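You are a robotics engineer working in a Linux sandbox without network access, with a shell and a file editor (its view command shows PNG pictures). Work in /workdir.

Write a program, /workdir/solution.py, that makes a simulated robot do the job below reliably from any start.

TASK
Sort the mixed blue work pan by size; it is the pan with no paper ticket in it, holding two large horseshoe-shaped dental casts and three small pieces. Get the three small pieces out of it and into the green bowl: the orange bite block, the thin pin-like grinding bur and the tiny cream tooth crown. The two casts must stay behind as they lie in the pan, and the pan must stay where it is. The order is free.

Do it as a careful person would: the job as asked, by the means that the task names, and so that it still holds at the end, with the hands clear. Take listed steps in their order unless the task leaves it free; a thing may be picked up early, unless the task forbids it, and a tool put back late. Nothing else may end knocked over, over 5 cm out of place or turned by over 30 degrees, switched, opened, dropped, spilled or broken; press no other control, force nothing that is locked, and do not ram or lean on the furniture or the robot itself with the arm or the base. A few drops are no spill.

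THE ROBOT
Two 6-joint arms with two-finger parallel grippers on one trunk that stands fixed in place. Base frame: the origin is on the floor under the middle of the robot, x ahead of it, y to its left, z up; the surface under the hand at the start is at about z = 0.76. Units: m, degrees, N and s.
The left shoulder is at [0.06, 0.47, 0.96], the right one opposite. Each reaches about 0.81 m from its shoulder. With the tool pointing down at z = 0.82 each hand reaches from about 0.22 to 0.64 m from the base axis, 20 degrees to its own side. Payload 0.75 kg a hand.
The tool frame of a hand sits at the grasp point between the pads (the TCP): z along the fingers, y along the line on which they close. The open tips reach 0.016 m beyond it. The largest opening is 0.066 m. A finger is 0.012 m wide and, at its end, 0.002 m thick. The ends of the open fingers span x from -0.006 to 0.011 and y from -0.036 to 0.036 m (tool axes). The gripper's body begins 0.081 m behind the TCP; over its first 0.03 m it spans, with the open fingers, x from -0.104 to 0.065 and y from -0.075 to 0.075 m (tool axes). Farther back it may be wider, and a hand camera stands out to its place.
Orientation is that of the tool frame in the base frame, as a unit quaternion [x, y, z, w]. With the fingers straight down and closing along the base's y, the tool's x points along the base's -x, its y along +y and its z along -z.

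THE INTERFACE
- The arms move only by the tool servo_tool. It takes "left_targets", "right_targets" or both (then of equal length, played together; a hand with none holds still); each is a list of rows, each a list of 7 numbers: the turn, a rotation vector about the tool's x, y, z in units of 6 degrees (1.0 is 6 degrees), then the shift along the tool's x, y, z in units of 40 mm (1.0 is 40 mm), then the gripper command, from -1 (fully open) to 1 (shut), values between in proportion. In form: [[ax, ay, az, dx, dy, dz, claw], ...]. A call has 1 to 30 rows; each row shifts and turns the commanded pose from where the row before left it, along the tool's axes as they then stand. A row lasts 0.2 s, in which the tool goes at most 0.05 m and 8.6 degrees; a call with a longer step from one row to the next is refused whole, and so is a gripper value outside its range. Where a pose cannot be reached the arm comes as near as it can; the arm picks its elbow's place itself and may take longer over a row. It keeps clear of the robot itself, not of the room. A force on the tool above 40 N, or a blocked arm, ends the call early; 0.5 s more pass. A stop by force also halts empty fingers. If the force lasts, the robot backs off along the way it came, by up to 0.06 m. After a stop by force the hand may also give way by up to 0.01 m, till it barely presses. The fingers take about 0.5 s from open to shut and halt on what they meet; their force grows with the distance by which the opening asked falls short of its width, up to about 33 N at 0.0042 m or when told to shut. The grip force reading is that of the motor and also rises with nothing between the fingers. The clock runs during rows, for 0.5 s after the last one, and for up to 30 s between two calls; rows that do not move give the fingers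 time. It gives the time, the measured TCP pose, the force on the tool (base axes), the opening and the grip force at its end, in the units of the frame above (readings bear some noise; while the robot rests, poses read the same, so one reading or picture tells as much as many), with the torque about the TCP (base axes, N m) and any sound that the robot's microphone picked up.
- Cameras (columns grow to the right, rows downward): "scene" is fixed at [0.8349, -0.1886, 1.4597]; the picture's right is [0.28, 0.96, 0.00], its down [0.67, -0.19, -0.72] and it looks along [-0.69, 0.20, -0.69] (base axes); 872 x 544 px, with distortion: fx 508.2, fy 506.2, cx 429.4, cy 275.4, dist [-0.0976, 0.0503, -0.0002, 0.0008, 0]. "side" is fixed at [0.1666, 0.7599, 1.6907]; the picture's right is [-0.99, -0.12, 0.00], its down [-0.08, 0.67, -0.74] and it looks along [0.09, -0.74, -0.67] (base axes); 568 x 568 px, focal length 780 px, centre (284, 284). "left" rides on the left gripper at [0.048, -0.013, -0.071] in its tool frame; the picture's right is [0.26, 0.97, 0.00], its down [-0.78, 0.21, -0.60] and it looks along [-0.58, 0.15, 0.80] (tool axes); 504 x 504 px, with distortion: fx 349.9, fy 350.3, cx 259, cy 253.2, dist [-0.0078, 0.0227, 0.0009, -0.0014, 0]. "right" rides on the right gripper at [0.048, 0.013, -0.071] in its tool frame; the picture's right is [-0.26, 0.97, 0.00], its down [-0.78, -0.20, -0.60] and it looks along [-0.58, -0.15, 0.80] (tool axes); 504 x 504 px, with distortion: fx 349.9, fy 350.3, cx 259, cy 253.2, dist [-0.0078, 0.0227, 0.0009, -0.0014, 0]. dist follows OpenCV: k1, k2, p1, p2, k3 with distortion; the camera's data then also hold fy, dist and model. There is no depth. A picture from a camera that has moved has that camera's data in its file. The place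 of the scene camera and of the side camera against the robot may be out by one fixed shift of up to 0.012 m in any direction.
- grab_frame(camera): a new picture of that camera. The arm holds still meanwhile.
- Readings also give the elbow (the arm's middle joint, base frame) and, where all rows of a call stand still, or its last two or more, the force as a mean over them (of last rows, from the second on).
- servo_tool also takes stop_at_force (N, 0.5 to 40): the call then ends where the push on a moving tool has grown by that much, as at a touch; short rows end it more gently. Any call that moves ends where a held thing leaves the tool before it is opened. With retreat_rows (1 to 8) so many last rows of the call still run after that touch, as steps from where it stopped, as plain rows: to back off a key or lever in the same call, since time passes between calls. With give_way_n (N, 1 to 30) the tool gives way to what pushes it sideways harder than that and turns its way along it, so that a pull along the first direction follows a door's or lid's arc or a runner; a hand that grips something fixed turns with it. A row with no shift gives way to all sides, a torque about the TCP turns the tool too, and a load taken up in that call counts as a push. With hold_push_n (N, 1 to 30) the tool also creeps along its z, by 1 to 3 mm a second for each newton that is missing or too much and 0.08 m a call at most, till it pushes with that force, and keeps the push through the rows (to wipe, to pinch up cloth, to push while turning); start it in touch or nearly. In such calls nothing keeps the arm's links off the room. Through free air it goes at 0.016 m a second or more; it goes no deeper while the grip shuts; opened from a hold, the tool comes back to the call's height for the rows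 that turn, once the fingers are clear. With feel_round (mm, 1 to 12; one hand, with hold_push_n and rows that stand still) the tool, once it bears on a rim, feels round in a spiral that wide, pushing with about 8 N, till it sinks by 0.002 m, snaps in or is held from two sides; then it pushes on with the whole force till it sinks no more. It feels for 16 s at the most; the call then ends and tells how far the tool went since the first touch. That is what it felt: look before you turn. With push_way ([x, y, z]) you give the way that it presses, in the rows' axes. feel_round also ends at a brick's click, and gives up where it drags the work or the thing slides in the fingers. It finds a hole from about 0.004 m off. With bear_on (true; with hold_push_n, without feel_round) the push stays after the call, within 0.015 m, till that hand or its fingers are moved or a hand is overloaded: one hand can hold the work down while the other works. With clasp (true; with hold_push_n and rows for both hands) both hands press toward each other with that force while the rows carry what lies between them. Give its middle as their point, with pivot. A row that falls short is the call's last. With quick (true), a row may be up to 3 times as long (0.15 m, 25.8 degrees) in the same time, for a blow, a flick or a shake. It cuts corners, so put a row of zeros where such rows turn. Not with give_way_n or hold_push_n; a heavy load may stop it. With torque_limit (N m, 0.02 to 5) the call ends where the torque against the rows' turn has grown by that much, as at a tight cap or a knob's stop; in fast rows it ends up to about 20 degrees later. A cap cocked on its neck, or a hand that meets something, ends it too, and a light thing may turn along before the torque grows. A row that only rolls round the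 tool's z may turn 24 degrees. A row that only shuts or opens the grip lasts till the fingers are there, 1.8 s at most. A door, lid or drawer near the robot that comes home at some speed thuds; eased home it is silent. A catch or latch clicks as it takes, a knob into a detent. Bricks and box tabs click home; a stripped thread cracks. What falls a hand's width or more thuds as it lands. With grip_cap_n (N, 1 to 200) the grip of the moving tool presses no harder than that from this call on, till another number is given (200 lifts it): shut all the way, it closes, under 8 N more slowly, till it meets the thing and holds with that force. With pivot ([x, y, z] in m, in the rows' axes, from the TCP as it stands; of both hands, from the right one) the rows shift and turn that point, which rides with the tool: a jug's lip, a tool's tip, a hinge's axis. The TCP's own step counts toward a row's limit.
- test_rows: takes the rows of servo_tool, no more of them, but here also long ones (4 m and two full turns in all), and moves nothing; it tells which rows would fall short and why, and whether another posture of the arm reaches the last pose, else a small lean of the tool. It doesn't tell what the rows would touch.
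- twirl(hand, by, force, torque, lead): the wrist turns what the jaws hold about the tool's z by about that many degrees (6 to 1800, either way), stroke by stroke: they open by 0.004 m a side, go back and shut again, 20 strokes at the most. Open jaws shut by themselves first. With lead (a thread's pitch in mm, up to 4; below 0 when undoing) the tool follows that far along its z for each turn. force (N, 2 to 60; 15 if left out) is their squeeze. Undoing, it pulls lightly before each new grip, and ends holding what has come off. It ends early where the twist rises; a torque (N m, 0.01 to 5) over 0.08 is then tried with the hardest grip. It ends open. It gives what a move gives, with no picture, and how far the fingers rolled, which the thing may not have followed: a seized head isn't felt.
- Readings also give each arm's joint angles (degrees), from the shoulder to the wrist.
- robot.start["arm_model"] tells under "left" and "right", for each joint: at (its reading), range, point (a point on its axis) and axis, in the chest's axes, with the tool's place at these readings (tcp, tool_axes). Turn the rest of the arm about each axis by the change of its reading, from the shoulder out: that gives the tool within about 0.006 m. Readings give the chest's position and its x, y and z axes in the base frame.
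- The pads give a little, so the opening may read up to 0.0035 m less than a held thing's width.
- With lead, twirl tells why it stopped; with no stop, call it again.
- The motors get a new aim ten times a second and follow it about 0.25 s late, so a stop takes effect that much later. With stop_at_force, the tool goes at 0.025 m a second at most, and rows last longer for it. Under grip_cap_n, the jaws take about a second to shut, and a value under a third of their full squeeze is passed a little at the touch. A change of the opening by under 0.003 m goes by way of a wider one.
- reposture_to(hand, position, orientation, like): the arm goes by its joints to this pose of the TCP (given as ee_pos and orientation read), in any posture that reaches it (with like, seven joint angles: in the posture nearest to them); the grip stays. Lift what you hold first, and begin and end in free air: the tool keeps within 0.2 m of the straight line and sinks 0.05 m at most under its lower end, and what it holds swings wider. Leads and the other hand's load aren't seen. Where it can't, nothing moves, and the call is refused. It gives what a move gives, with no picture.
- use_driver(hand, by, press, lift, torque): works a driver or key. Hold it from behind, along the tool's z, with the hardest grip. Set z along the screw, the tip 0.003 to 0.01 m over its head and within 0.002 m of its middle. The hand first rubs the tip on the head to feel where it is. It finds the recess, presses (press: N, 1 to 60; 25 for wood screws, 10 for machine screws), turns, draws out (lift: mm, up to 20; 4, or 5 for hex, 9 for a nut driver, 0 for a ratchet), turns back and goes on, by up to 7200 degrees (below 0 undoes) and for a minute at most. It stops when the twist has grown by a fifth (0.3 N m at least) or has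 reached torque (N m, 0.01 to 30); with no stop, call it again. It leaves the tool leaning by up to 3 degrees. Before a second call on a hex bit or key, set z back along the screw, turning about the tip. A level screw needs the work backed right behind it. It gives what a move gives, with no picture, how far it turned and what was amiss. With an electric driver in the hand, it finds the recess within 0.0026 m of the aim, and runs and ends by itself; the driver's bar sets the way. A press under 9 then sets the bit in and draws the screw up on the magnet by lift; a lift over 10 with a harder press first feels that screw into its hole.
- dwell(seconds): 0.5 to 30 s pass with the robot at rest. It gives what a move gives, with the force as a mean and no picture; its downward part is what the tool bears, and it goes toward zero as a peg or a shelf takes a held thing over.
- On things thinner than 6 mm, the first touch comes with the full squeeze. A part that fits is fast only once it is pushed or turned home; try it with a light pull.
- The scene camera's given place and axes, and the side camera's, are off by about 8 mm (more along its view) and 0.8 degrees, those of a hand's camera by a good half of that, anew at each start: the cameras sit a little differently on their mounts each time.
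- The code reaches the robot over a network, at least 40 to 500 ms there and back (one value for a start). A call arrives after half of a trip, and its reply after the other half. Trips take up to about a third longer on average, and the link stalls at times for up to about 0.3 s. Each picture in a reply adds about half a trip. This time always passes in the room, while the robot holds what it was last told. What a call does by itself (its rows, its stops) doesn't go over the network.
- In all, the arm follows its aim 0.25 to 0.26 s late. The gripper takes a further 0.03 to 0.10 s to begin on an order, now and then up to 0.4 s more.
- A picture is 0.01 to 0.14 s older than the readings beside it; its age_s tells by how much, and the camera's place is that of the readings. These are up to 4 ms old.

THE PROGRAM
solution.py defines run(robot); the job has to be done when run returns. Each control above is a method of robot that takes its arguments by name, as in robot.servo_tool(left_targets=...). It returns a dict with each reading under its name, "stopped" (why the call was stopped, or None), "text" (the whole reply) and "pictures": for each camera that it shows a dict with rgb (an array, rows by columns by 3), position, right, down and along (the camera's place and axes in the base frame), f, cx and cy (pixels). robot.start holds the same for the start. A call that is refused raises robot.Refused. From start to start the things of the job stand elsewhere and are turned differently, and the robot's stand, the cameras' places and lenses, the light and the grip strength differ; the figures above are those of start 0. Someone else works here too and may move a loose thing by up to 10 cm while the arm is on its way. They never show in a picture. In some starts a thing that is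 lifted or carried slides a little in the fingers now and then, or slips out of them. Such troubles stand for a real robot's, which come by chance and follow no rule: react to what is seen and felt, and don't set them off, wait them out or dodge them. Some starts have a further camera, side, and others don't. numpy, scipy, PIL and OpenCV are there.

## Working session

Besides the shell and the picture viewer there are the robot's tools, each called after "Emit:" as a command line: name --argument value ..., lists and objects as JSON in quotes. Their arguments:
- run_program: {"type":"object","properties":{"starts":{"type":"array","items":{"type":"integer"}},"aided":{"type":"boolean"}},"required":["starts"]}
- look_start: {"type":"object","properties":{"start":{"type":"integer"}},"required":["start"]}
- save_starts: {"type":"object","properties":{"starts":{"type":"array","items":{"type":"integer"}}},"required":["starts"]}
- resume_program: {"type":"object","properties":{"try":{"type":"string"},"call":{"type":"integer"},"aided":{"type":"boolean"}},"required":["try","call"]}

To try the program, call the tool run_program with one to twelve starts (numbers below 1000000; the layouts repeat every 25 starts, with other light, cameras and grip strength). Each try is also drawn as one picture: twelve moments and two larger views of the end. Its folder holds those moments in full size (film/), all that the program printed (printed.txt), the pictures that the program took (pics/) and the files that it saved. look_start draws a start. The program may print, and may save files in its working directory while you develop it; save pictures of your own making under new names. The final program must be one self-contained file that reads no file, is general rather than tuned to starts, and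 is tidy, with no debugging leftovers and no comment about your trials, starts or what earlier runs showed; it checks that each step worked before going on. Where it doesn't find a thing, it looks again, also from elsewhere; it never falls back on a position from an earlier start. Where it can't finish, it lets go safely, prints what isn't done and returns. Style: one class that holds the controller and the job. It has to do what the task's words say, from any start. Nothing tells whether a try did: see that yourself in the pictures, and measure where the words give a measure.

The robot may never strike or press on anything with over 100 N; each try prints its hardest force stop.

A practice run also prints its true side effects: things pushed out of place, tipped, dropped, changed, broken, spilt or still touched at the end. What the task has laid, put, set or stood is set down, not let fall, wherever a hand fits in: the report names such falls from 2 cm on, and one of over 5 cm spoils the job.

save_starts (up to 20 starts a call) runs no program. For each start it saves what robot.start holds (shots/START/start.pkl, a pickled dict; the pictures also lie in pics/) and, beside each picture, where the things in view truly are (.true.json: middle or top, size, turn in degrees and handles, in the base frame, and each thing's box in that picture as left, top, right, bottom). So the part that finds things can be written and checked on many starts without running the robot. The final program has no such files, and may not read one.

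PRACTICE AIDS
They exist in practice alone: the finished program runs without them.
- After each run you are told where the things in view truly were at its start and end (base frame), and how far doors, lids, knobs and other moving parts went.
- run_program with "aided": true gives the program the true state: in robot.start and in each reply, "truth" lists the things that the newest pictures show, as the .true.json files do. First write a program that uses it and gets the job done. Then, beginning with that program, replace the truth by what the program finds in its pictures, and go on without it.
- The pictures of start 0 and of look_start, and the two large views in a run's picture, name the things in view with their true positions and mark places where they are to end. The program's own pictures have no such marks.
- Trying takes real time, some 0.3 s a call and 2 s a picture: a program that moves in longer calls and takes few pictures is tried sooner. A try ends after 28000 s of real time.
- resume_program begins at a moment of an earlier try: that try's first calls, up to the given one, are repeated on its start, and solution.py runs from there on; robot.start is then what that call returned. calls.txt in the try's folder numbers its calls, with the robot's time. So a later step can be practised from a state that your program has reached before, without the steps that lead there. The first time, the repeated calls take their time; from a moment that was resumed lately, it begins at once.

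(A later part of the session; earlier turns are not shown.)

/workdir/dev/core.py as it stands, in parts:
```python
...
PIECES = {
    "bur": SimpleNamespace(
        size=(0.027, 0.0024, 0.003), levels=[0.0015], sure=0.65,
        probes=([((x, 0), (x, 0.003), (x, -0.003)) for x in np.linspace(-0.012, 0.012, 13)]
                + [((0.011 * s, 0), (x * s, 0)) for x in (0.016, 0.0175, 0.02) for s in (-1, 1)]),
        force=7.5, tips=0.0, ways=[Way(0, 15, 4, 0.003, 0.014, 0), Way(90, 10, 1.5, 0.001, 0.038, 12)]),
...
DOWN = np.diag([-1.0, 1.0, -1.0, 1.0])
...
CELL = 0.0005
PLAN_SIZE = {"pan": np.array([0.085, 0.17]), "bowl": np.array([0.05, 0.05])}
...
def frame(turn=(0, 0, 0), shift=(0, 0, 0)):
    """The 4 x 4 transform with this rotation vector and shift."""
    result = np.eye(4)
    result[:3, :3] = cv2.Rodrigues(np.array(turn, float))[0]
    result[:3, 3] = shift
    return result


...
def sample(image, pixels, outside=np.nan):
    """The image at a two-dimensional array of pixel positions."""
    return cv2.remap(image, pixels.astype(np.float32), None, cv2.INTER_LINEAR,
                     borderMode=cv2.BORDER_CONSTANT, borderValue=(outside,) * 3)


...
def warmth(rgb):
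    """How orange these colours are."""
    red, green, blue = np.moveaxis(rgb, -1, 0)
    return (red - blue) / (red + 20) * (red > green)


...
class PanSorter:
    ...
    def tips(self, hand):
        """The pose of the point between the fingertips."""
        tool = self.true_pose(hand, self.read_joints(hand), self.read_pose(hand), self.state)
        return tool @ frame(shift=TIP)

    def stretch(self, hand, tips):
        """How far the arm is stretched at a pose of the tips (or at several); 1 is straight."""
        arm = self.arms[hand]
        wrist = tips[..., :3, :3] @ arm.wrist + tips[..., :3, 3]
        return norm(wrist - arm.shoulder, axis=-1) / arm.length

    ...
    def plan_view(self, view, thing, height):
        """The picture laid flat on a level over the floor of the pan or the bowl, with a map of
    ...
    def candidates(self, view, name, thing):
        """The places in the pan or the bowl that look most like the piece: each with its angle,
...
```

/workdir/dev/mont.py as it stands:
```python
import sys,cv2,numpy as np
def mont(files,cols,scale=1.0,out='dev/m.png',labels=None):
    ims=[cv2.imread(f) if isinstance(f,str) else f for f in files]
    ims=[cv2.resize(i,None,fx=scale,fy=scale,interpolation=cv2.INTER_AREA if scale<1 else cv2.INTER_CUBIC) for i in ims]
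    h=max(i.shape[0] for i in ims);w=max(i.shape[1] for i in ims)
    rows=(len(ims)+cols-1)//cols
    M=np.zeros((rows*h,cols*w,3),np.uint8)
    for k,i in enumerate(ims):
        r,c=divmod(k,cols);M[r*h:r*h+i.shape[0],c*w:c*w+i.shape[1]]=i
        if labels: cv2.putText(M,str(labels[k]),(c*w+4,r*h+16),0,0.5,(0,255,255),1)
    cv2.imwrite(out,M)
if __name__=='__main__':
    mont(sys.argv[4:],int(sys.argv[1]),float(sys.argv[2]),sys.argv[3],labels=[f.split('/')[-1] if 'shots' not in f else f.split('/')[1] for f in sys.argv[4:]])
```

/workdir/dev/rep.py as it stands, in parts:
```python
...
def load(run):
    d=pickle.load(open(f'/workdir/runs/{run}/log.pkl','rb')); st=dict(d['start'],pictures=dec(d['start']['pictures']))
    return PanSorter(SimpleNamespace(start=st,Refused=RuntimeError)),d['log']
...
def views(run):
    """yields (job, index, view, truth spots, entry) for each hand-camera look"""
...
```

```bash
cd /workdir; grep -v "  cr " runs/015_start53/trace.txt | awk '$1>=85' | cut -c1-170 | head -150
```

```text
 88 159.2 LOWER left -> False 
 89 160.7 GRIP left 0.0186 -> 0.0188 0.6
 90 162.5   mv l put/set_down/go z40.6 err [ 0.2  0.5  0.4] rot0.1 F [-1  1 -9] w 0.0188
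 90 162.5 PUT crown left -> True 
 91 164.4   mv l in_bowl/go z77.2 err [ 0.8  1.1  2.2] rot0.2 F [-1  2 -8] w 0.0298
 92 164.4   look {'pan': (5, 6), 'bowl': (17, 17)}
 92 164.4 IN_BOWL crown left -> True 
 94 164.4   locate pan True [ 0.0  0.0  0.0] cpu 1.2
 94 164.4 SURVEY_BENCH ['pan'] -> True 
 95 168.4   mv l search_pan/rise/go z105.7 err [-0.0  0.4  0.7] rot0.4 F [ 0  2 -7] w 0.0298
 96 170.7   mv l search_pan/fly_to/go z107.0 err [ 1.8 -1.8  2.0] rot0.4 F [-15  18   0] w 0.0657
 97 170.7   look {'pan': (40, 41), 'bowl': (0, 0)}
 97 170.7   sight bite block True [ 0.2 -1.5] m0.93 err None
 97 170.7 SEARCH_PAN left bite block -> True 
 97 170.7   plan bite block left 0.046 0.0 [-81.0 -30.0  -2.0] cost 14.6 room 4 st 0.947
 97 170.7   plan bite block right 0.046 0.0 [90.0 -5.0 -2.0] cost 1.4 room 11 st 0.921
 98 176.4   mv l bring/park/go z157.8 err [-2.1  1.1 -2.2] rot0.9 F [-1  1 -8] w 0.0657
 99 179.7   mv l bring/park/go z162.0 err [-3.7  0.4  2.0] rot1.2 F [ 8 -8  0] w 0.0657
100 183.2   mv r bring/go z133.7 err [-0.5  3.1 -6.3] rot0.5 F [-12 -22  -3] w 0.0658
101 183.2   look {'pan': (48, 56), 'bowl': (41, 41)}
101 183.2 BRING right -> None 
102 186.4   mv r search_pan/fly_to/go z102.3 err [-1.7  0.5 -2.7] rot0.7 F [-18 -18  -1] w 0.0658
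103 186.4   look {'pan': (24, 25), 'bowl': (0, 0)}
103 186.4   sight bite block True [ 0.2 -1.2] m0.92 err None
103 186.4 SEARCH_PAN right bite block -> True 
103 186.4   plan bite block right 0.046 0.0 [90.0 -5.0 -2.0] cost 1.2 room 12 st 0.923
104 192.5   mv r pick/line_up/fly_to/go z102.9 err [-0.4 -0.2 -2.1] rot0.7 F [ 16  17   1] w 0.046
105 192.5   look {'pan': (41, 41), 'bowl': (0, 0)}
105 192.5   sight bite block True [ 0.6 -1.3] m0.68 err None
106 196.2   mv r pick/line_up/go z45.1 err [ 0.9  0.4 -0.7] rot0.5 F [ 5  4  6] w 0.046
107 196.2   look {'pan': (28, 28), 'bowl': (0, 0)}
107 196.2   sight bite block True [ 5.7 -7.7] m0.50 err None
108 199.4   mv r pick/line_up/go z38.7 err [-3.3 -0.4 -0.3] rot0.5 F [-18 -16   2] w 0.046
111 202.6 LOWER right -> False 
112 202.6   look {'pan': (0, 0), 'bowl': (0, 0)}
112 202.6   sight bite block True [ 10.4 -14.3] m0.57 err None
113 206.2   mv r pick/line_up/go z32.0 err [-0.7 -0.9 -7.0] rot0.8 F [20 19 -5] w 0.046
114 207.4   mv r pick/line_up/go z34.7 err [-0.2 -1.7 -4.3] rot0.6 F [ 4  4 -8] w 0.046
115 208.7   mv r pick/line_up/go z39.1 err [ 0.6 -1.2  0.1] rot0.4 F [16 14 -4] w 0.046
120 213.9 LOWER right -> False 
121 213.9   look {'pan': (0, 0), 'bowl': (0, 0)}
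121 213.9   sight bite block False False False err False
121 213.9 LINE_UP bite block right -> False 
121 213.9 PICK bite block right -> False 
121 213.9 PUT_BACK right -> None 
123 213.9   locate pan True [ 0.0  0.0  0.0] cpu 1.0
123 213.9 SURVEY_BENCH ['pan'] -> True 
124 219.8   mv r search_pan/rise/go z107.8 err [ 1.4  1.5  2.8] rot0.5 F [-3 -2 -9] w 0.046
125 223.2   mv r search_pan/fly_to/go z105.0 err [-1.0  0.6  0.0] rot0.5 F [-17 -21  -1] w 0.066
126 223.2   look {'pan': (25, 25), 'bowl': (0, 0)}
126 223.2   sight bite block True [ 31.8  78.8] m0.90 err None
126 223.2 SEARCH_PAN right bite block -> True 
126 223.2   plan bite block left 0.063 0.0 [ -0.0 -20.0  -0.0] cost 8.9 room 12 st 0.944
126 223.2   plan bite block right 0.037 0.0 [-98.0  25.0   8.0] cost 15.4 room 8 st 0.926
127 229.4   mv r bring/park/go z162.0 err [-0.3 -0.8  2.0] rot0.3 F [ 1  2 -8] w 0.066
128 232.5   mv r bring/park/go z165.6 err [-0.7 -1.4  5.6] rot1.7 F [  9  10   1] w 0.066
129 236.2   mv l bring/go z130.8 err [ 2.5 -1.5 -9.2] rot1.0 F [-12  24  -4] w 0.0657
130 237.4   mv l bring/go z132.5 err [ 0.6 -0.8 -7.5] rot0.9 F [ 15 -26   2] w 0.0657
131 237.4   look {'pan': (52, 53), 'bowl': (40, 40)}
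131 237.4 BRING left -> None 
132 240.5   mv l search_pan/fly_to/go z109.7 err [-0.4 -0.3  4.7] rot0.5 F [-15  19   1] w 0.0657
133 240.5   look {'pan': (42, 43), 'bowl': (0, 0)}
133 240.5   sight bite block False False False err False
134 244.3   mv l search_pan/fly_to/go z105.3 err [ 0.0  3.5  0.3] rot0.9 F [-11  19  -2] w 0.0657
135 244.3   look {'pan': (38, 39), 'bowl': (8, 8)}
135 244.3   sight bite block False False False err False
136 250.2   mv l search_pan/fly_to/go z103.9 err [ 1.8 -2.2 -1.1] rot0.8 F [-4  5  1] w 0.0657
137 250.2   look {'pan': (66, 66), 'bowl': (0, 0)}
137 250.2   sight bite block False False False err False
138 258.1   mv l search_pan/fly_to/go z104.9 err [-2.6  1.5 -0.1] rot0.6 F [-2  4 -7] w 0.0657
139 258.1   look {'pan': (33, 37), 'bowl': (0, 0)}
139 258.1   sight bite block False False False err False
140 263.9   mv l search_pan/fly_to/go z107.2 err [ 1.2 -1.6  2.2] rot0.5 F [-10  12   2] w 0.0657
141 263.9   look {'pan': (50, 52), 'bowl': (0, 0)}
141 263.9   sight bite block False False False err False
142 268.2   mv l search_pan/fly_to/go z103.4 err [-0.5  1.0 -1.6] rot7.4 F [ 4 -6  6] w 0.0657
143 268.2   look {'pan': (54, 56), 'bowl': (0, 0)}
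143 268.2   sight bite block False False False err False
143 268.2 SEARCH_PAN left bite block -> False 
145 268.2   locate pan True [ 0.0  0.0  0.0] cpu 1.0
145 268.2 SURVEY_BENCH ['pan'] -> True 
146 273.9   mv l search_pan/fly_to/go z101.3 err [ 2.6  0.1 -3.7] rot0.4 F [ 16 -22  -3] w 0.0657
147 273.9   look {'pan': (36, 37), 'bowl': (0, 0)}
147 273.9   sight bite block False False False err False
148 278.0   mv l search_pan/fly_to/go z102.5 err [-0.2  2.1 -2.5] rot0.8 F [ 5 -6 -7] w 0.0657
149 278.0   look {'pan': (36, 37), 'bowl': (7, 8)}
149 278.0   sight bite block False False False err False
150 284.0   mv l search_pan/fly_to/go z104.2 err [-2.9  1.2 -0.8] rot0.4 F [ 17 -24  -2] w 0.0657
151 284.0   look {'pan': (66, 66), 'bowl': (0, 2)}
151 284.0   sight bite block False False False err False
152 292.2   mv l search_pan/fly_to/go z108.6 err [-0.2 -1.6  3.6] rot0.3 F [-11  15   0] w 0.0657
153 292.2   look {'pan': (34, 38), 'bowl': (0, 0)}
153 292.2   sight bite block False False False err False
154 297.8   mv l search_pan/fly_to/go z107.9 err [ 0.3  0.1  2.9] rot0.6 F [-3  4  4] w 0.0657
155 297.8   look {'pan': (49, 52), 'bowl': (0, 0)}
155 297.8   sight bite block False False False err False
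156 302.0   mv l search_pan/fly_to/go z104.9 err [-1.3  0.0 -0.1] rot7.2 F [-13  24   2] w 0.0657
157 302.0   look {'pan': (54, 56), 'bowl': (0, 0)}
157 302.0   sight bite block False False False err False
157 302.0 SEARCH_PAN left bite block -> False 
158 307.2   mv l in_bowl/fly_to/go z110.3 err [ 3.7  1.2  5.3] rot0.6 F [  8 -14  -3] w 0.0657
159 308.4   mv l in_bowl/fly_to/go z108.7 err [ 5.0 -0.3  3.7] rot0.9 F [-2 12  6] w 0.0657
160 309.7   mv l in_bowl/fly_to/go z105.3 err [-1.1 -0.6  0.3] rot0.4 F [ 1  0  3] w 0.0656
161 311.3   mv l in_bowl/go z96.8 err [14.2 -2.6 21.8] rot2.8 F [ 5 -6 14] w 0.0647
162 312.8   mv l in_bowl/go z96.5 err [13.5 -2.7 21.5] rot2.9 F [  8   0  20] w 0.0641
163 314.2   mv l in_bowl/go z96.9 err [11.9 -4.2 21.9] rot3.0 F [12 -2 25] w 0.0628
164 315.7   mv l in_bowl/go z96.7 err [11.3 -4.4 21.7] rot2.8 F [ 12   7  29] w 0.0632
165 315.7 STOP stopped in row 4 (left hand): the force on the tool passed its limit at 48 N (the readings are from after the stop); the commanded pose is now the measured
165 317.2   mv l in_bowl/go z96.4 err [11.5 -4.5 21.4] rot2.9 F [ 0 -2 -1] w 0.0654
168 317.2   locate bowl True [-73.1  41.1] cpu 0.6
168 317.2 MOVED False bowl [-73.1  41.1]
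168 317.2 SURVEY_BENCH ['bowl'] -> True 
168 317.2   look {'pan': (102, 108), 'bowl': (8, 8)}
168 317.2 IN_BOWL bite block left -> False 
170 317.2   locate pan True [ 0.0  0.0  0.0] cpu 1.2
170 317.2 SURVEY_BENCH ['pan'] -> True 
171 324.1   mv l search_pan/fly_to/go z105.7 err [ 2.0  2.0  0.7] rot0.5 F [-16  20  -1] w 0.0653
172 324.1   look {'pan': (39, 40), 'bowl': (0, 0)}
172 324.1   sight bite block False False False err False
173 327.7   mv l search_pan/fly_to/go z105.7 err [-3.2 -2.9  0.7] rot0.6 F [-12  22  -2] w 0.0653
174 327.7   look {'pan': (42, 43), 'bowl': (0, 0)}
174 327.7   sight bite block False False False err False
175 333.2   mv l search_pan/fly_to/go z104.0 err [-0.4  2.9 -1.0] rot0.3 F [ 4 -8 -4] w 0.0653
176 333.2   look {'pan': (67, 67), 'bowl': (0, 0)}
176 333.2   sight bite block False False False err False
177 341.0   mv l search_pan/fly_to/go z100.4 err [-0.2 -0.2 -4.6] rot0.2 F [-14  19   1] w 0.0653
178 341.0   look {'pan': (28, 29), 'bowl': (0, 0)}
178 341.0   sight bite block False False False err False
179 346.8   mv l search_pan/fly_to/go z102.3 err [-0.2  1.4 -2.7] rot0.2 F [-18  23   0] w 0.0653
180 346.8   look {'pan': (46, 48), 'bowl': (0, 0)}
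180 346.8   sight bite block False False False err False
181 351.5   mv l search_pan/fly_to/go z102.4 err [-2.0 -0.5 -2.6] rot7.6 F [-11  19   2] w 0.0653
182 351.5   look {'pan': (56, 57), 'bowl': (0, 0)}
182 351.5   sight bite block False False False err False
182 351.5 SEARCH_PAN left bite block -> False 
183 357.0   mv l in_bowl/fly_to/go z128.6 err [ 40.9  12.0  23.6] rot4.4 F [34 -4 -1] w 0.0654
184 357.0 STOP stopped in row 4 (left hand): the force on the tool passed its limit at 40 N (the readings are from after the stop); the commanded pose is now the measured
184 358.4   mv l in_bowl/fly_to/go z111.4 err [ 47.0  20.6   6.4] rot4.7 F [ 3 -5 -2] w 0.0654
185 360.7   mv l in_bowl/fly_to/go z111.8 err [ 45.3  21.8   6.8] rot4.7 F [ 36   4   1] w 0.0657
186 360.7 STOP stopped in row 6 (left hand): the force on the tool passed its limit at 40 N (the readings are from after the stop); the commanded pose is now the measured
186 362.5   mv l in_bowl/fly_to/go z114.3 err [ 46.5  20.5   9.3] rot4.4 F [ 5 -5 -1] w 0.0656
187 364.8   mv l in_bowl/fly_to/go z110.9 err [ 44.3  22.5   5.9] rot4.4 F [ 32  14   6] w 0.0657
188 364.8 STOP stopped in row 5 (left hand): the force on the tool passed its limit at 40 N (the readings are from after the stop); the commanded pose is now the measured
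188 366.4   mv l in_bowl/go z108.5 err [ 47.3  21.4  33.5] rot3.4 F [ 1 -4 -1] w 0.0655
189 366.4 STOP stopped in row 9 (left hand): the force on the tool passed its limit at 40 N (the readings are from after the stop); the commanded pose is now the measured
189 368.9   mv l in_bowl/go z110.2 err [ 47.0  10.7  35.2] rot6.2 F [ 1  0 -2] w 0.0655
190 368.9 STOP stopped in row 8 (left hand): the force on the tool passed its limit at 40 N (the readings are from after the stop); the commanded pose is now the measured
190 371.4   mv l in_bowl/go z105.9 err [ 46.5  14.6  30.9] rot5.4 F [ 2  3 -1] w 0.0654
191 371.4 STOP stopped in row 8 (left hand): the force on the tool passed its limit at 40 N (the readings are from after the stop); the commanded pose is now the measured
191 373.8   mv l in_bowl/go z105.3 err [ 46.1  13.7  30.3] rot5.7 F [ 1  3  0] w 0.0653
```

View /workdir/runs/015_start53/film.png

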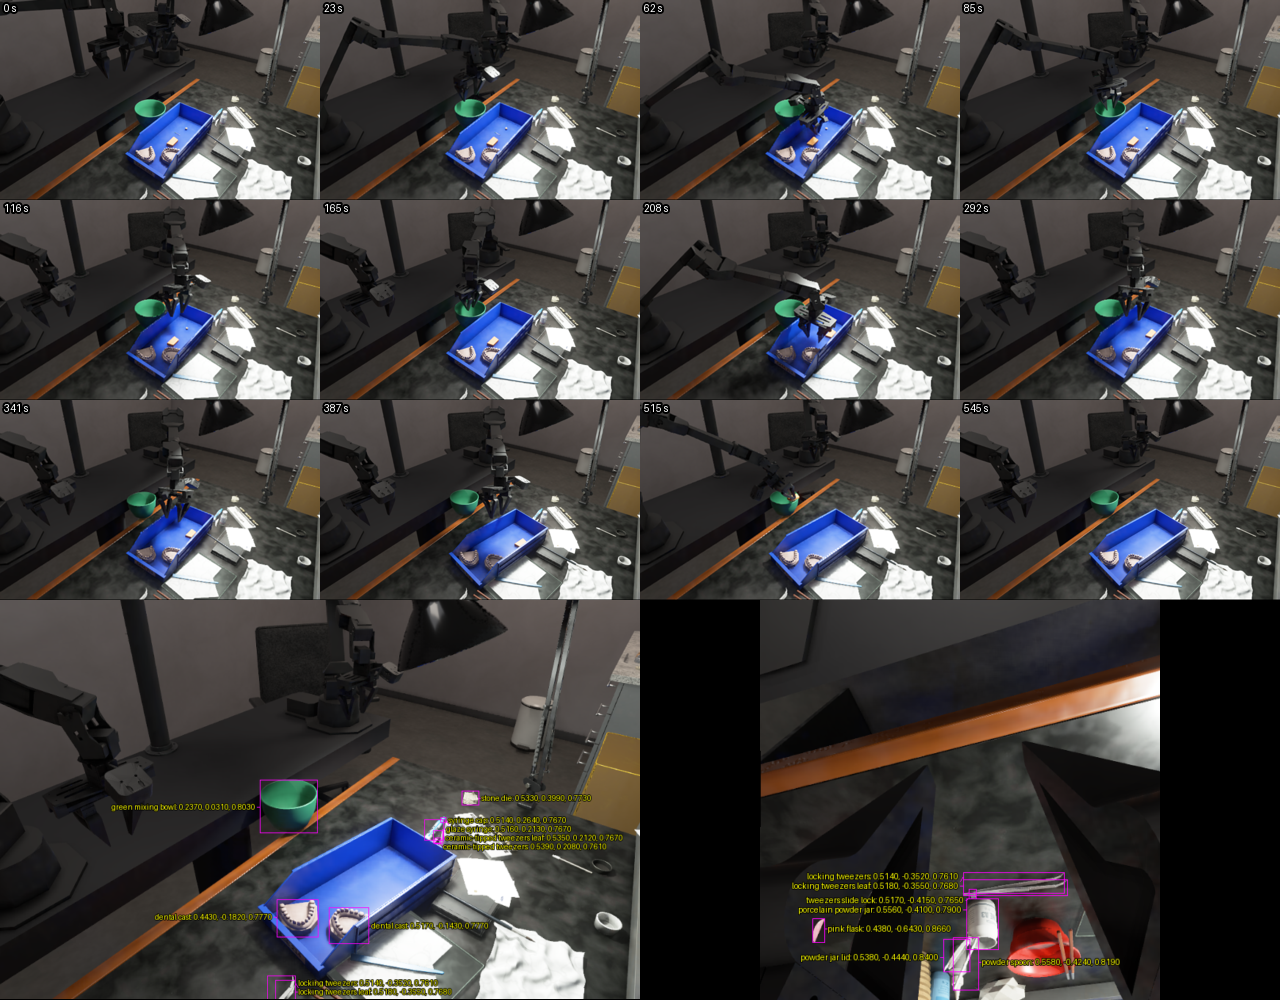

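```bash
cd /workdir; cat dev/c3.py; export OMP_NUM_THREADS=1; python3 dev/c3.py 015_start53 126 133 135 137 139 143; cat > /tmp/a.py <<'EOF'
import sys; sys.path.insert(0,'dev')
from rep import *
np.set_printoptions(precision=2,suppress=True)
for j,i,v,S,e in views('015_start53'):
    if i in (97,103,105,107,112,126,133,135,137,139,141,143):
        for c in j.candidates(v,'bite block','pan')[:2]:
            plan=j.plan_view(v,'pan',0.011); pts=c.place+np.array([p[0] for p in PIECES['bite block'].probes])@frame((0,0,c.angle))[:2,:2].T
            col=sample(plan.rgb,(pts[None]+PLAN_SIZE['pan'])/CELL,0)[0]
            print(i,v.camera,c.place*1e3,round(c.merit,2),c.tinted,np.median(col,0),np.median(warmth(col)).round(2))
j,log=load('015_start53')
for i in range(155,192):
    e=log[i]
    if e['call']=='servo_tool':
        j.reading=e['o']; j.state=e['state']; t=j.tips('left'); print(i+1,t[:3,3]*1e3,Rotation.from_matrix(t[:3,:3]@DOWN[:3,:3]).as_euler('ZYX',degrees=True),round(j.stretch('left',t),3),e['o']['left_elbow'],e['o']['left_joint angles'])
EOF
python3 /tmp/a.py
```

```text
import sys; sys.path.insert(0,'dev')
from rep import *
j,log=load(sys.argv[1]); ims=[]
for i in map(int,sys.argv[2:]):
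    e=log[i-1]; c=e['kw']['camera']; im=dec(e['o']['pictures'])[c]['rgb'][...,::-1]
    print(i,c,e['state'][:5],[ (t['name'],t['centre'],t.get('yaw')) for t in e['o'].get('truth') or [] if t['name'] in('blue work pan','green mixing bowl')])
    ims.append(cv2.resize(im,None,fx=504/im.shape[0],fy=504/im.shape[0]))
cv2.imwrite('dev/m1.png',np.hstack(ims))
126 right [ 0.45582271 -0.05375664 -0.00595105  0.30908195 -0.0178975 ] []
133 left [ 0.45625554 -0.05430609 -0.00638474  0.3095181  -0.01816249] []
135 left [ 0.45639872 -0.05446337 -0.00653613  0.30968787 -0.01821171] []
137 left [ 0.45652558 -0.05444517 -0.00808435  0.31009381 -0.01805621] []
139 left [ 0.45668206 -0.05450703 -0.01046062  0.31042873 -0.01819092] []
143 left [ 0.45633666 -0.05523943 -0.00279263  0.31062419 -0.01948318] []
97 left [ 0.21 -1.5 ] 0.93 True [231.37 197.24 136.48] 0.38
97 left [ 49.56 -90.11] 0.53 False [84.86 76.48 80.43] 0.04
103 right [ 0.22 -1.18] 0.92 True [229.13 189.96 138.36] 0.35
103 right [ -25.37 -100.95] 0.5 False [123.06 108.44 109.56] 0.08
105 right [ 0.62 -1.27] 0.68 False [229.95 213.44 194.01] 0.15
105 right [ 39.43 -45.92] 0.58 False [225.09 214.6  210.67] 0.06
107 right [29.43 72.04] 0.83 False [230.21 214.27 191.65] 0.15
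107 right [ 38.82 -46.24] 0.57 False [184.85 167.71 165.26] 0.07
112 right [32.1  79.68] 0.84 False [238.69 219.48 196.13] 0.17
112 right [ 10.43 -14.34] 0.57 False [195.61 202.99 225.94] 0.0
126 right [31.78 78.8 ] 0.9 True [225.16 201.78 171.56] 0.19
126 right [ 27.59 -83.44] 0.48 False [168.12 152.81 153.49] 0.09
133 left [32.14 79.71] 0.82 False [235.53 217.89 178.06] 0.16
133 left [ 50.04 -90.02] 0.53 False [88.45 79.69 83.38] 0.05
135 left [30.47 80.26] 0.58 False [199.13 185.61 182.12] 0.03
135 left [ -11.95 -130.01] 0.54 False [86.76 76.57 80.72] 0.06
137 left [ 26.1  -79.74] 0.55 False [166.11 153.68 165.07] 0.01
137 left [ 49.6  -94.07] 0.55 False [204.56 194.62 197.37] 0.04
139 left [31.95 79.78] 0.83 False [254.58 248.75 227.63] 0.1
139 left [ 36.15 -45.28] 0.58 False [236.8  229.59 228.  ] 0.03
141 left [ 38.31 -44.75] 0.52 False [226.1  221.77 222.44] 0.02
141 left [ 52.24 -87.55] 0.51 False [201.7  190.1  189.96] 0.04
143 left [ -23.07 -100.61] 0.64 False [139.89 130.9  145.84] 0.04
143 left [ -11.57 -123.34] 0.63 False [219.05 205.68 208.2 ] 0.07
156 [ 439.83 -145.44  864.89] [  7.25 -20.39 -37.44] 0.965 [0.2075, 0.2239, 1.067] [58.7, 58.7, 0.0, 39.2, -2.0, 41.3, 56.6]
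158 [314.54 -18.8  870.29] [  7.38 -20.89 -37.89] 0.683 [0.1352, 0.3115, 1.2099] [64.4, 24.0, 0.0, 102.9, -23.1, 12.5, 81.5]
159 [315.79 -20.33 868.71] [  7.47 -21.07 -38.06] 0.684 [0.1345, 0.3092, 1.2097] [64.4, 24.4, 0.0, 102.7, -24.6, 12.1, 82.8]
160 [309.77 -20.58 865.28] [  6.83 -20.5  -37.49] 0.683 [0.1365, 0.3087, 1.2085] [64.8, 24.6, 0.0, 102.8, -22.1, 12.6, 80.6]
161 [325.   -22.64 856.79] [  8.02 -22.26 -39.77] 0.682 [0.1409, 0.3022, 1.2004] [63.5, 26.6, 0.0, 103.1, -39.4, 8.0, 96.6]
162 [324.36 -22.67 856.48] [  7.15 -22.48 -39.65] 0.681 [0.1409, 0.3022, 1.2004] [63.4, 26.6, 0.0, 103.1, -34.9, 7.8, 91.4]
163 [322.68 -24.17 856.93] [  7.48 -22.1  -40.16] 0.681 [0.1417, 0.3033, 1.2041] [63.6, 26.6, 0.0, 103.1, -35.6, 7.5, 92.8]
164 [322.15 -24.36 856.7 ] [  7.94 -21.66 -40.17] 0.681 [0.1417, 0.3033, 1.2041] [63.7, 26.6, 0.0, 103.1, -35.6, 7.5, 93.3]
165 [322.3  -24.51 856.36] [  8.27 -21.33 -40.44] 0.681 [0.1421, 0.3024, 1.2005] [63.6, 26.7, 0.0, 103.1, -34.4, 7.5, 92.6]
171 [444.04 -24.5  865.72] [  2.2  -12.5  -17.27] 0.926 [0.2157, 0.2664, 1.1229] [52.5, 46.5, 0.0, 54.6, -1.6, 58.9, 50.7]
173 [403.93 -49.45 865.68] [  1.69 -10.46 -16.9 ] 0.929 [0.2004, 0.2526, 1.1188] [56.8, 46.9, 0.0, 53.6, -2.0, 60.9, 54.9]
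175 [441.76 -33.75 863.98] [-76.18 -21.66   8.81] 0.924 [0.2138, 0.2624, 1.1225] [53.6, 46.7, 0.0, 55.0, -2.0, 56.0, -23.0]
177 [441.94 -46.82 860.42] [ 71.68  14.31 -19.5 ] 0.926 [0.2135, 0.2604, 1.1171] [54.0, 47.6, 0.0, 54.6, -2.3, 54.6, 126.1]
179 [476.8  -85.48 862.28] [  5.2  -19.93 -28.91] 0.957 [0.2279, 0.2466, 1.0842] [53.7, 54.8, 0.0, 43.8, -2.2, 47.8, 51.6]
181 [ 439.93 -147.37  862.38] [  7.54 -20.43 -37.95] 0.965 [0.2078, 0.2225, 1.065] [58.9, 58.4, 0.0, 40.4, -1.9, 39.8, 56.7]
183 [293.64  18.54 888.6 ] [  9.95 -24.27 -39.35] 0.608 [0.111, 0.3435, 1.236] [66.8, 14.9, 0.0, 115.2, -62.8, 11.7, 122.2]
184 [299.79  27.21 871.44] [ 10.36 -23.93 -37.25] 0.605 [0.119, 0.3403, 1.2317] [65.9, 16.5, 0.0, 115.8, -64.7, 12.0, 124.3]
185 [298.04  28.38 871.84] [ 11.32 -23.09 -37.81] 0.602 [0.1192, 0.3405, 1.2288] [65.9, 16.2, 0.0, 116.2, -64.5, 11.6, 125.4]
186 [299.27  27.09 874.28] [ 10.4  -23.58 -37.38] 0.606 [0.1152, 0.3417, 1.2304] [65.8, 16.2, 0.0, 115.6, -61.2, 11.9, 120.9]
187 [297.06  29.11 870.92] [  9.37 -24.12 -36.92] 0.601 [0.1153, 0.3417, 1.2339] [66.0, 16.2, 0.0, 116.3, -64.4, 11.6, 123.1]
188 [300.09  28.   868.51] [ 12.86 -24.91 -37.61] 0.603 [0.12, 0.3341, 1.2281] [67.1, 17.1, 0.0, 116.1, -75.6, 14.4, 137.2]
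189 [299.72  17.28 870.24] [ 13.86 -28.61 -40.3 ] 0.603 [0.1147, 0.3289, 1.2271] [69.1, 18.5, 0.0, 115.9, -94.5, 17.3, 155.6]
190 [299.28  21.17 865.91] [ 12.45 -28.8  -38.23] 0.604 [0.1141, 0.329, 1.2251] [69.0, 18.6, 0.0, 115.9, -89.1, 17.4, 149.2]
191 [298.85  20.3  865.32] [ 12.21 -29.24 -38.55] 0.602 [0.1166, 0.3259, 1.2254] [69.0, 18.7, 0.0, 116.1, -92.3, 17.3, 152.0]
192 [298.18  20.56 865.1 ] [ 12.65 -28.96 -39.06] 0.6 [0.1166, 0.3259, 1.2254] [69.0, 18.7, 0.0, 116.4, -94.3, 17.2, 154.6]
```

View /workdir/dev/m1.png

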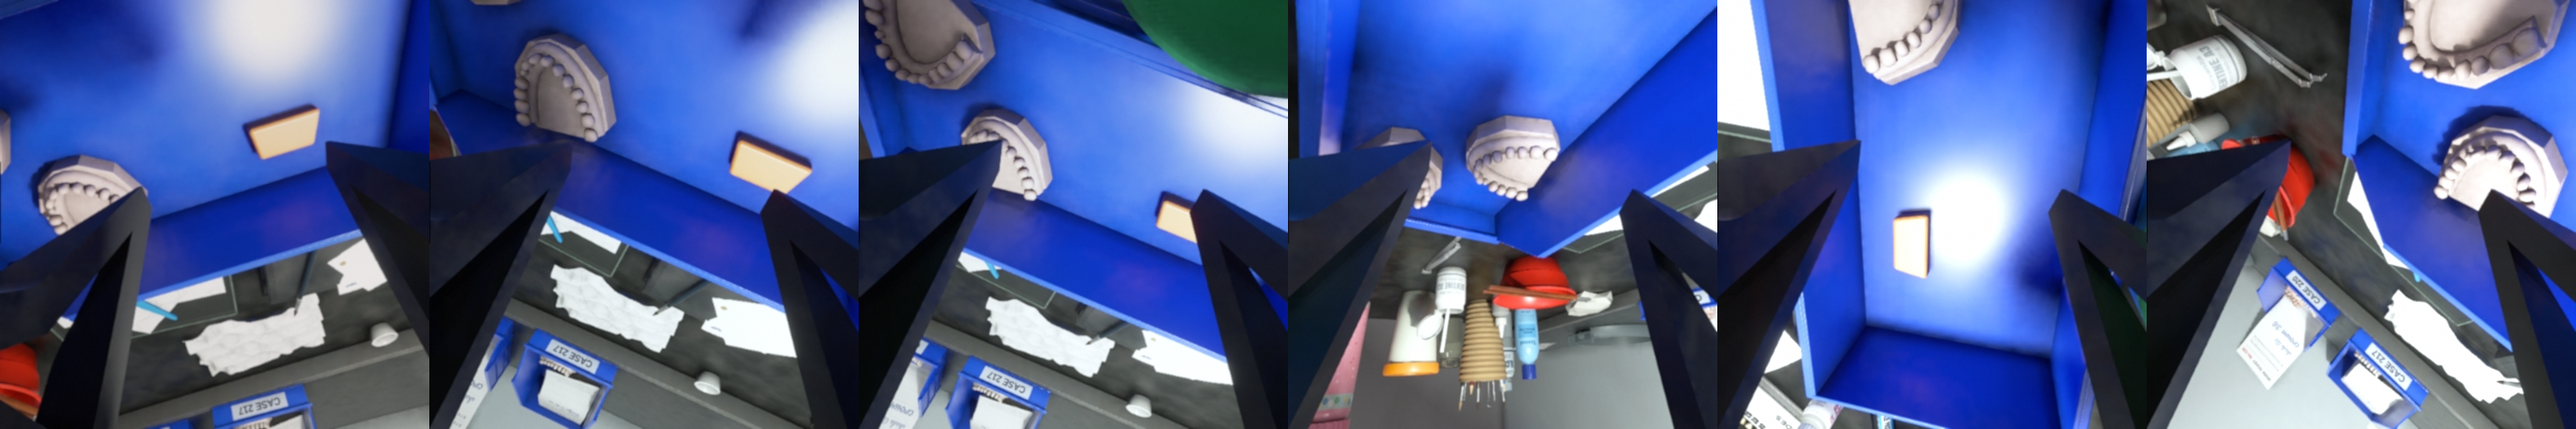

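```bash
cd /workdir; grep -v "  cr \|  mv " runs/015_start51/trace.txt | grep -B12 -A12 "LINE_UP crown left -> False" | cut -c1-150; echo ------; grep -B32 -A12 "PICK bur right -> False" runs/015_start52/trace.txt | cut -c1-150; cat dev/ev.py | head -50; ls -la /tmp/s0.pkl /tmp/s1.pkl
```

```text
 48  80.0   locate pan True [ 0.0  0.0  0.0] cpu 1.1
 48  80.0 SURVEY_BENCH ['pan'] -> True 
 51  86.5   look {'pan': (27, 27), 'bowl': (0, 0)}
 51  86.5   sight crown True [   0.6  102.1] m0.79 err None
 51  86.5   sight bite block True [-0.2  0.8] m0.92 err None
 51  86.5 SEARCH_PAN left crown -> True 
 51  86.5   plan crown left 0.025 0.0 [-45.0   0.0   0.0] cost 0.1 room 12 st 0.791
 51  86.5   plan crown right 0.025 0.0 [ 45.0 -35.0  18.0] cost 23.4 room 4 st 0.946
 53  92.5   look {'pan': (27, 28), 'bowl': (0, 0)}
 53  92.5   sight crown True [   0.8  102.3] m0.61 err None
 55  96.3   look {'pan': (10, 11), 'bowl': (0, 0)}
 55  96.3   sight crown False False False err False
 55  96.3 LINE_UP crown left -> False 
 55  96.3 PICK crown left -> False 
 55  96.3 PUT_BACK left -> None 
 57  96.3   locate pan True [ 0.0  0.0  0.0] cpu 1.0
 57  96.3 SURVEY_BENCH ['pan'] -> True 
 60 104.6   look {'pan': (27, 27), 'bowl': (0, 0)}
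 60 104.6   sight crown False False False err False
 60 104.6   sight bite block True [ 0.4  0.2] m0.93 err None
 62 109.0   look {'pan': (37, 38), 'bowl': (12, 12)}
 62 109.0   sight crown False False False err False
 62 109.0   sight bite block True [ 3.7  1.8] m0.91 err None
 64 115.3   look {'pan': (61, 69), 'bowl': (0, 0)}
 64 115.3   sight crown False False False err False
------
 11  19.3 SURVEY_BENCH ['pan'] -> True 
 12  23.8   mv r search_pan/fly_to/go z104.7 err [-0.3 -0.2 -0.3] rot0.2 F [-12  -4   2] w 0.066
 13  23.8   look {'pan': (25, 27), 'bowl': (0, 0)}
 13  23.8   sight bur True [-13.7  55.3] m0.83 err None
 13  23.8   sight crown True [   0.6  101.8] m0.81 err None
 13  23.8   sight bite block True [ 1.0  0.9] m0.93 err None
 13  23.8 SEARCH_PAN right bur -> True 
 13  23.8   plan bur right 0.014 0.0 [-44.0   5.0   0.0] cost 0.6 room 14 st 0.671
 14  29.5   mv r pick/line_up/fly_to/go z105.4 err [ 0.7  0.1  0.4] rot0.3 F [-12  -3   0] w 0.051
 15  29.5   look {'pan': (19, 20), 'bowl': (0, 0)}
 15  29.5   sight bur True [-13.5  55.0] m0.82 err None
 16  33.3   mv r pick/line_up/go z42.6 err [-0.8 -0.8 -0.6] rot0.4 F [-11  -7   4] w 0.0148
 17  33.3   look {'pan': (6, 7), 'bowl': (0, 0)}
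 17  33.3   sight bur True [-14.4  56.0] m0.89 err None
 18  36.0   cr r z28.8 ask [ -1.4   3.0 -16.9] got [  0.4   2.5 -14.7] F [ 2  1  6] w 0.0148
 19  37.0   cr r z19.9 ask [-1.6  1.2 -8.0] got [-2.8  0.9 -8.9] F [-2 -1  5] w 0.0148
 20  38.1   cr r z18.0 ask [ 0.3  0.6 -2.7] got [ 0.6  1.1 -1.9] F [ 1  1  6] w 0.0148
 21  39.2   cr r z15.7 ask [-0.1 -0.2 -1.5] got [-0.0 -0.2 -2.3] F [ 1  1  6] w 0.0148
 22  40.2   cr r z14.7 ask [-0.1 -0.1 -1.5] got [-0.1  0.1 -1.0] F [ 2  1  6] w 0.0148
 23  41.3   cr r z13.1 ask [-0.0 -0.2 -1.3] got [-0.7 -0.5 -1.6] F [ 3  3  6] w 0.0148
 23  41.3 LOWER right -> False 
 24  41.3   look {'pan': (0, 0), 'bowl': (0, 0)}
 24  41.3   sight bur True [-13.8  56.2] m0.88 err None
 24  41.3 LINE_UP bur right -> True 
 25  44.1   cr r z9.2 ask [ 0.9 -0.1 -4.7] got [-0.7 -0.5 -4.0] F [-3  0  6] w 0.0148
 26  45.1   cr r z7.0 ask [ 1.4  0.3 -2.2] got [ 1.8  0.4 -2.1] F [-4  0  5] w 0.0148
 27  46.2   cr r z5.4 ask [ 0.1  0.1 -1.5] got [ 0.5 -0.1 -1.6] F [-1  0  6] w 0.0148
 28  47.2   cr r z4.0 ask [-0.2  0.1 -1.5] got [-0.5 -0.1 -1.5] F [-10  -5   6] w 0.0148
 29  48.3   cr r z3.9 ask [ 0.1  0.2 -1.5] got [ 0.1  0.1 -0.1] F [-12  -4   9] w 0.0145
 29  48.3 LOWER right 0.008 -> True 
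 30  50.5 GRIP right 7.5 -> 0.0 1.6
 31  52.0 GRIP right 0.014 -> 0.0139 0.1
 31  52.0 PICK bur right -> False 
 31  52.0 PUT_BACK right -> None 
 33  52.0   locate pan True [ 0.0  0.0  0.0] cpu 1.2
 33  52.0 SURVEY_BENCH ['pan'] -> True 
 34  56.6   mv r search_pan/rise/go z104.2 err [-2.4 -4.1 -0.8] rot0.8 F [14  6 -5] w 0.014
 35  57.9   mv r search_pan/rise/go z102.9 err [-1.6 -1.1 -2.1] rot0.8 F [-4 -4  2] w 0.014
 36  59.2   mv r search_pan/fly_to/go z104.1 err [-2.1 -2.1 -0.9] rot0.5 F [14  5 -4] w 0.0653
 37  59.2   look {'pan': (24, 26), 'bowl': (0, 0)}
 37  59.2   sight bur True [-11.1  49.2] m0.85 err None
 37  59.2   sight crown True [  0.7  95.9] m0.81 err None
 37  59.2   sight bite block True [-30.0 -51.0] m0.89 err None
 37  59.2 SEARCH_PAN right bur -> True 
 37  59.2   plan bur right 0.014 0.0 [ 137.0    0.0    0.0] cost 1.1 room 18 st 0.647
# ev.py name tag [K=V ...]: detector on the cached plans
import sys; sys.path.insert(0,'dev')
from rep import *
from mont import mont
import time,glob
name=sys.argv[1]; tag=sys.argv[2]; mod=core
for a in sys.argv[3:]:
    if a=='old': import core_old as mod
    else: k,v=a.split('='); setattr(core,k,eval(v))
G={t:np.dstack(np.meshgrid(*(np.arange(-h,h,CELL) for h in PLAN_SIZE[t]))) for t in PLAN_SIZE}
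class J(mod.PanSorter):
    def __init__(s): pass
    def plan_view(s,d,thing,h):
        im=cv2.imdecode(d['P'][h],-1); return SimpleNamespace(rgb=im[...,:3].astype(np.float32),shown=im[...,3]&1>0,inside=im[...,3]&2>0,places=G[thing])
def stream():
    for f in sorted(glob.glob('/tmp/s?.pkl')):
        f=open(f,'rb')
        while 1:
            try: yield pickle.load(f)
            except EOFError: break
j=J(); R=[]; t0=time.time()
for n,d in enumerate(stream()):
    if n%2!=int(tag[-1]): continue
    thing=d['thing']; s=d['S'].get((thing,name))
    if thing=='bowl' and name!='bite block' and ('bowl','bite block') in d['S']: continue
    plan=j.plan_view(d,thing,PIECES[name].levels[-1])
    vis=s is not None and plan.shown[tuple(((s.place+PLAN_SIZE[thing])/CELL).astype(int)[::-1].clip(0,np.array(plan.shown.shape)-1))]
    if not vis and not d['search']: continue
    C=j.candidates(d,name,thing); t=[c for c in C if s is not None and norm(c.place-s.place)<.012]
    F=[c for c in C if not any(c is x for x in t) and (c.tinted or thing=='bowl')]
    R.append(dict(lab=d['lab'],thing=thing,search=d['search'],vis=vis,s=s,t=t[0] if t else None,F=F,im=crop(plan,s.place,.03,1) if vis else None,fim=crop(plan,F[0].place,.03,1) if F else None))
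pickle.dump(R,open(f'/tmp/ev_{tag}.pkl','wb')); print('n',len(R),'time %.2f'%((time.time()-t0)/len(R)))
-rw-r--r-- 1 agent agent 271323004 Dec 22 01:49 /tmp/s0.pkl
-rw-r--r-- 1 agent agent 310450005 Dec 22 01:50 /tmp/s1.pkl
```

```bash
cd /workdir; export OMP_NUM_THREADS=1; awk '$1>=64 && $1<=80' runs/015_start51/trace.txt | grep -v "  cr " | cut -c1-150; python3 dev/c3.py 015_start51 55 60 62 64 66; cp dev/m1.png dev/m2.png;  python3 dev/c3.py 015_start52 13 15 17 24 37; cat dev/mkset.py dev/evs.py
```

```text
 64 115.3   look {'pan': (61, 69), 'bowl': (0, 0)}
 64 115.3   sight crown False False False err False
 64 115.3   sight bite block True [ 2.3 -0.2] m0.92 err None
 65 124.1   mv l search_pan/fly_to/go z98.6 err [-0.0 -0.5 -6.4] rot0.4 F [ 6 -4  3] w 0.066
 66 125.4   mv l search_pan/fly_to/go z105.4 err [ 0.1 -0.5  0.4] rot0.3 F [ 1 -3 -8] w 0.066
 67 125.4   look {'pan': (49, 52), 'bowl': (0, 0)}
 67 125.4   sight crown True [  54.0  116.4] m0.84 err None
 67 125.4   sight bite block True [ 1.0 -0.5] m0.87 err None
 67 125.4 SEARCH_PAN left crown -> True 
 67 125.4   plan crown left 0.025 0.0 [ -0.0 -15.0   9.0] cost 3.6 room 11 st 0.798
 68 132.2   mv l pick/line_up/fly_to/go z105.2 err [-1.4 -0.2  0.2] rot0.5 F [ 14 -20  -2] w 0.0271
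 69 132.2   look {'pan': (18, 18), 'bowl': (0, 0)}
 69 132.2   sight crown True [  54.2  116.1] m0.85 err None
 70 136.3   mv l pick/line_up/go z45.9 err [ 0.0 -0.3  0.7] rot0.5 F [ 13 -14  -5] w 0.0252
 71 136.3   look {'pan': (9, 9), 'bowl': (0, 0)}
 71 136.3   sight crown True [  53.7  114.4] m0.87 err None
 72 139.1   mv l pick/line_up/go z39.9 err [-0.6 -0.3  1.9] rot0.2 F [-11  10   3] w 0.0252
 77 144.4 LOWER left -> False 
 78 144.4   look {'pan': (7, 7), 'bowl': (0, 0)}
 78 144.4   sight crown True [  51.7  114.1] m0.80 err None
 78 144.4 LINE_UP crown left -> True 
55 left [0.40058145 0.04098479 0.00420557 0.25525537 0.08180011] []
60 left [0.40041251 0.0409136  0.00449781 0.25526096 0.08158104] []
62 left [0.40009492 0.04092548 0.0050591  0.25520284 0.08155334] []
64 left [ 0.39433845  0.04215461 -0.00166586  0.25536167  0.08124849] []
13 right [ 0.38198216 -0.33090642  5.49375307  0.30899514 -0.20048455] []
15 right [ 0.381439   -0.330982    5.49349711  0.3085518  -0.20060855] []
17 right [ 0.38141169 -0.33076791  5.4933102   0.30868634 -0.20050382] []
24 right [ 0.38133006 -0.33087213  5.49326032  0.30858977 -0.20061005] []
37 right [ 0.38132426 -0.33090475  5.49326189  0.30858368 -0.2006427 ] []
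# caches plan views (with truth) of all logged runs for detector work
import sys; sys.path.insert(0,'dev')
from rep import *
import glob,os
os.makedirs('dev/set',exist_ok=True)
runs=[os.path.basename(r) for r in sorted(glob.glob('runs/*')) if os.path.exists(r+'/log.pkl') and os.path.basename(r)[:3]>='005']
Z={'bur':.0015,'crown':.008,'bite block':.011,'foot':.002}
for run in runs:
    f=f'dev/set/{run}.pkl'
    if os.path.exists(f) and len(sys.argv)<2: continue
    out=[]
    for j,i,v,S,e in views(run):
        if e['holds'][v.camera]: continue
        thing='bowl' if 'check_bowl' in e['stack'] else 'pan'
        plans={n:j.plan_view(v,thing,(PAN_FLOOR if thing=='pan' else BOWL_FLOOR)+z) for n,z in Z.items()}
        for p in plans.values(): p.rgb=p.rgb.round().astype(np.uint8)
        out.append(dict(lab=f"{run[1:3]}s{run[9:]}#{i}",z=j.tips(v.camera)[2,3]-TABLE,thing=thing,plans=plans,S={n:s for (t,n),s in S.items() if t==thing},stack=e['stack']))
    pickle.dump(out,open(f,'wb'))
import sys; sys.path.insert(0,'dev')
from rep import *
from mont import mont
name=sys.argv[1]; np.set_printoptions(precision=2,suppress=True)
for tag in sys.argv[2:]:
    R=sum((pickle.load(open(f,'rb')) for f in __import__('glob').glob(f'/tmp/ev_{tag}.pkl')+__import__('glob').glob(f'/tmp/ev_{tag}[01].pkl')),[]); print('==',tag)
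    for thing,search in (('pan',True),('pan',False),('bowl',True)):
        A=[r for r in R if r['thing']==thing and r['search']==search and r['vis']]
        m=np.array([r['t'].merit if r['t'] else 0 for r in A]); ti=np.array([bool(r['t'] and r['t'].tinted) for r in A])
        T=[r for r in A if r['t']]; an=np.array([abs(np.degrees(wrapped(2*(r['t'].angle-r['s'].angle))/2)) for r in T])
        F=sorted([r['F'][0].merit for r in R if r['thing']==thing and r['search']==search and r['F']])[::-1]
        print(thing,'search' if search else 'track',len(A),'missed',(m==0).sum(),'sure&tinted',((m>PIECES[name].sure)&ti).sum(),'merit pct',np.percentile(m,[2,5,10,50]),'ang>8:',(an>8).sum(),'false',np.array(F[:6]))
A=sorted([r for r in R if r['vis']],key=lambda r:(r['t'].merit if r['t'] else 0)-.2*(r['search'] and r['thing']=='pan' and not(r['t'] and r['t'].tinted)))[:24]
B=sorted([r for r in R if r['F']],key=lambda r:-r['F'][0].merit)[:12]
mont([r['im'] for r in A]+[r['fim'] for r in B],12,1,'dev/m1.png',[('%.2f'%r['t'].merit+'-'*(not r['t'].tinted) if r['t'] else '0')+'S'*r['search'] for r in A]+['F%.2f'%r['F'][0].merit for r in B])
print([r['lab'] for r in A[:12]]); print([r['lab'] for r in B[:8]])Traceback (most recent call last):
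  File "/workdir/dev/c3.py", line 5, in <module>
    e=log[i-1]; c=e['kw']['camera']; im=dec(e['o']['pictures'])[c]['rgb'][...,::-1]
                  ~~~~~~~^^^^^^^^^^
KeyError: 'camera'
```

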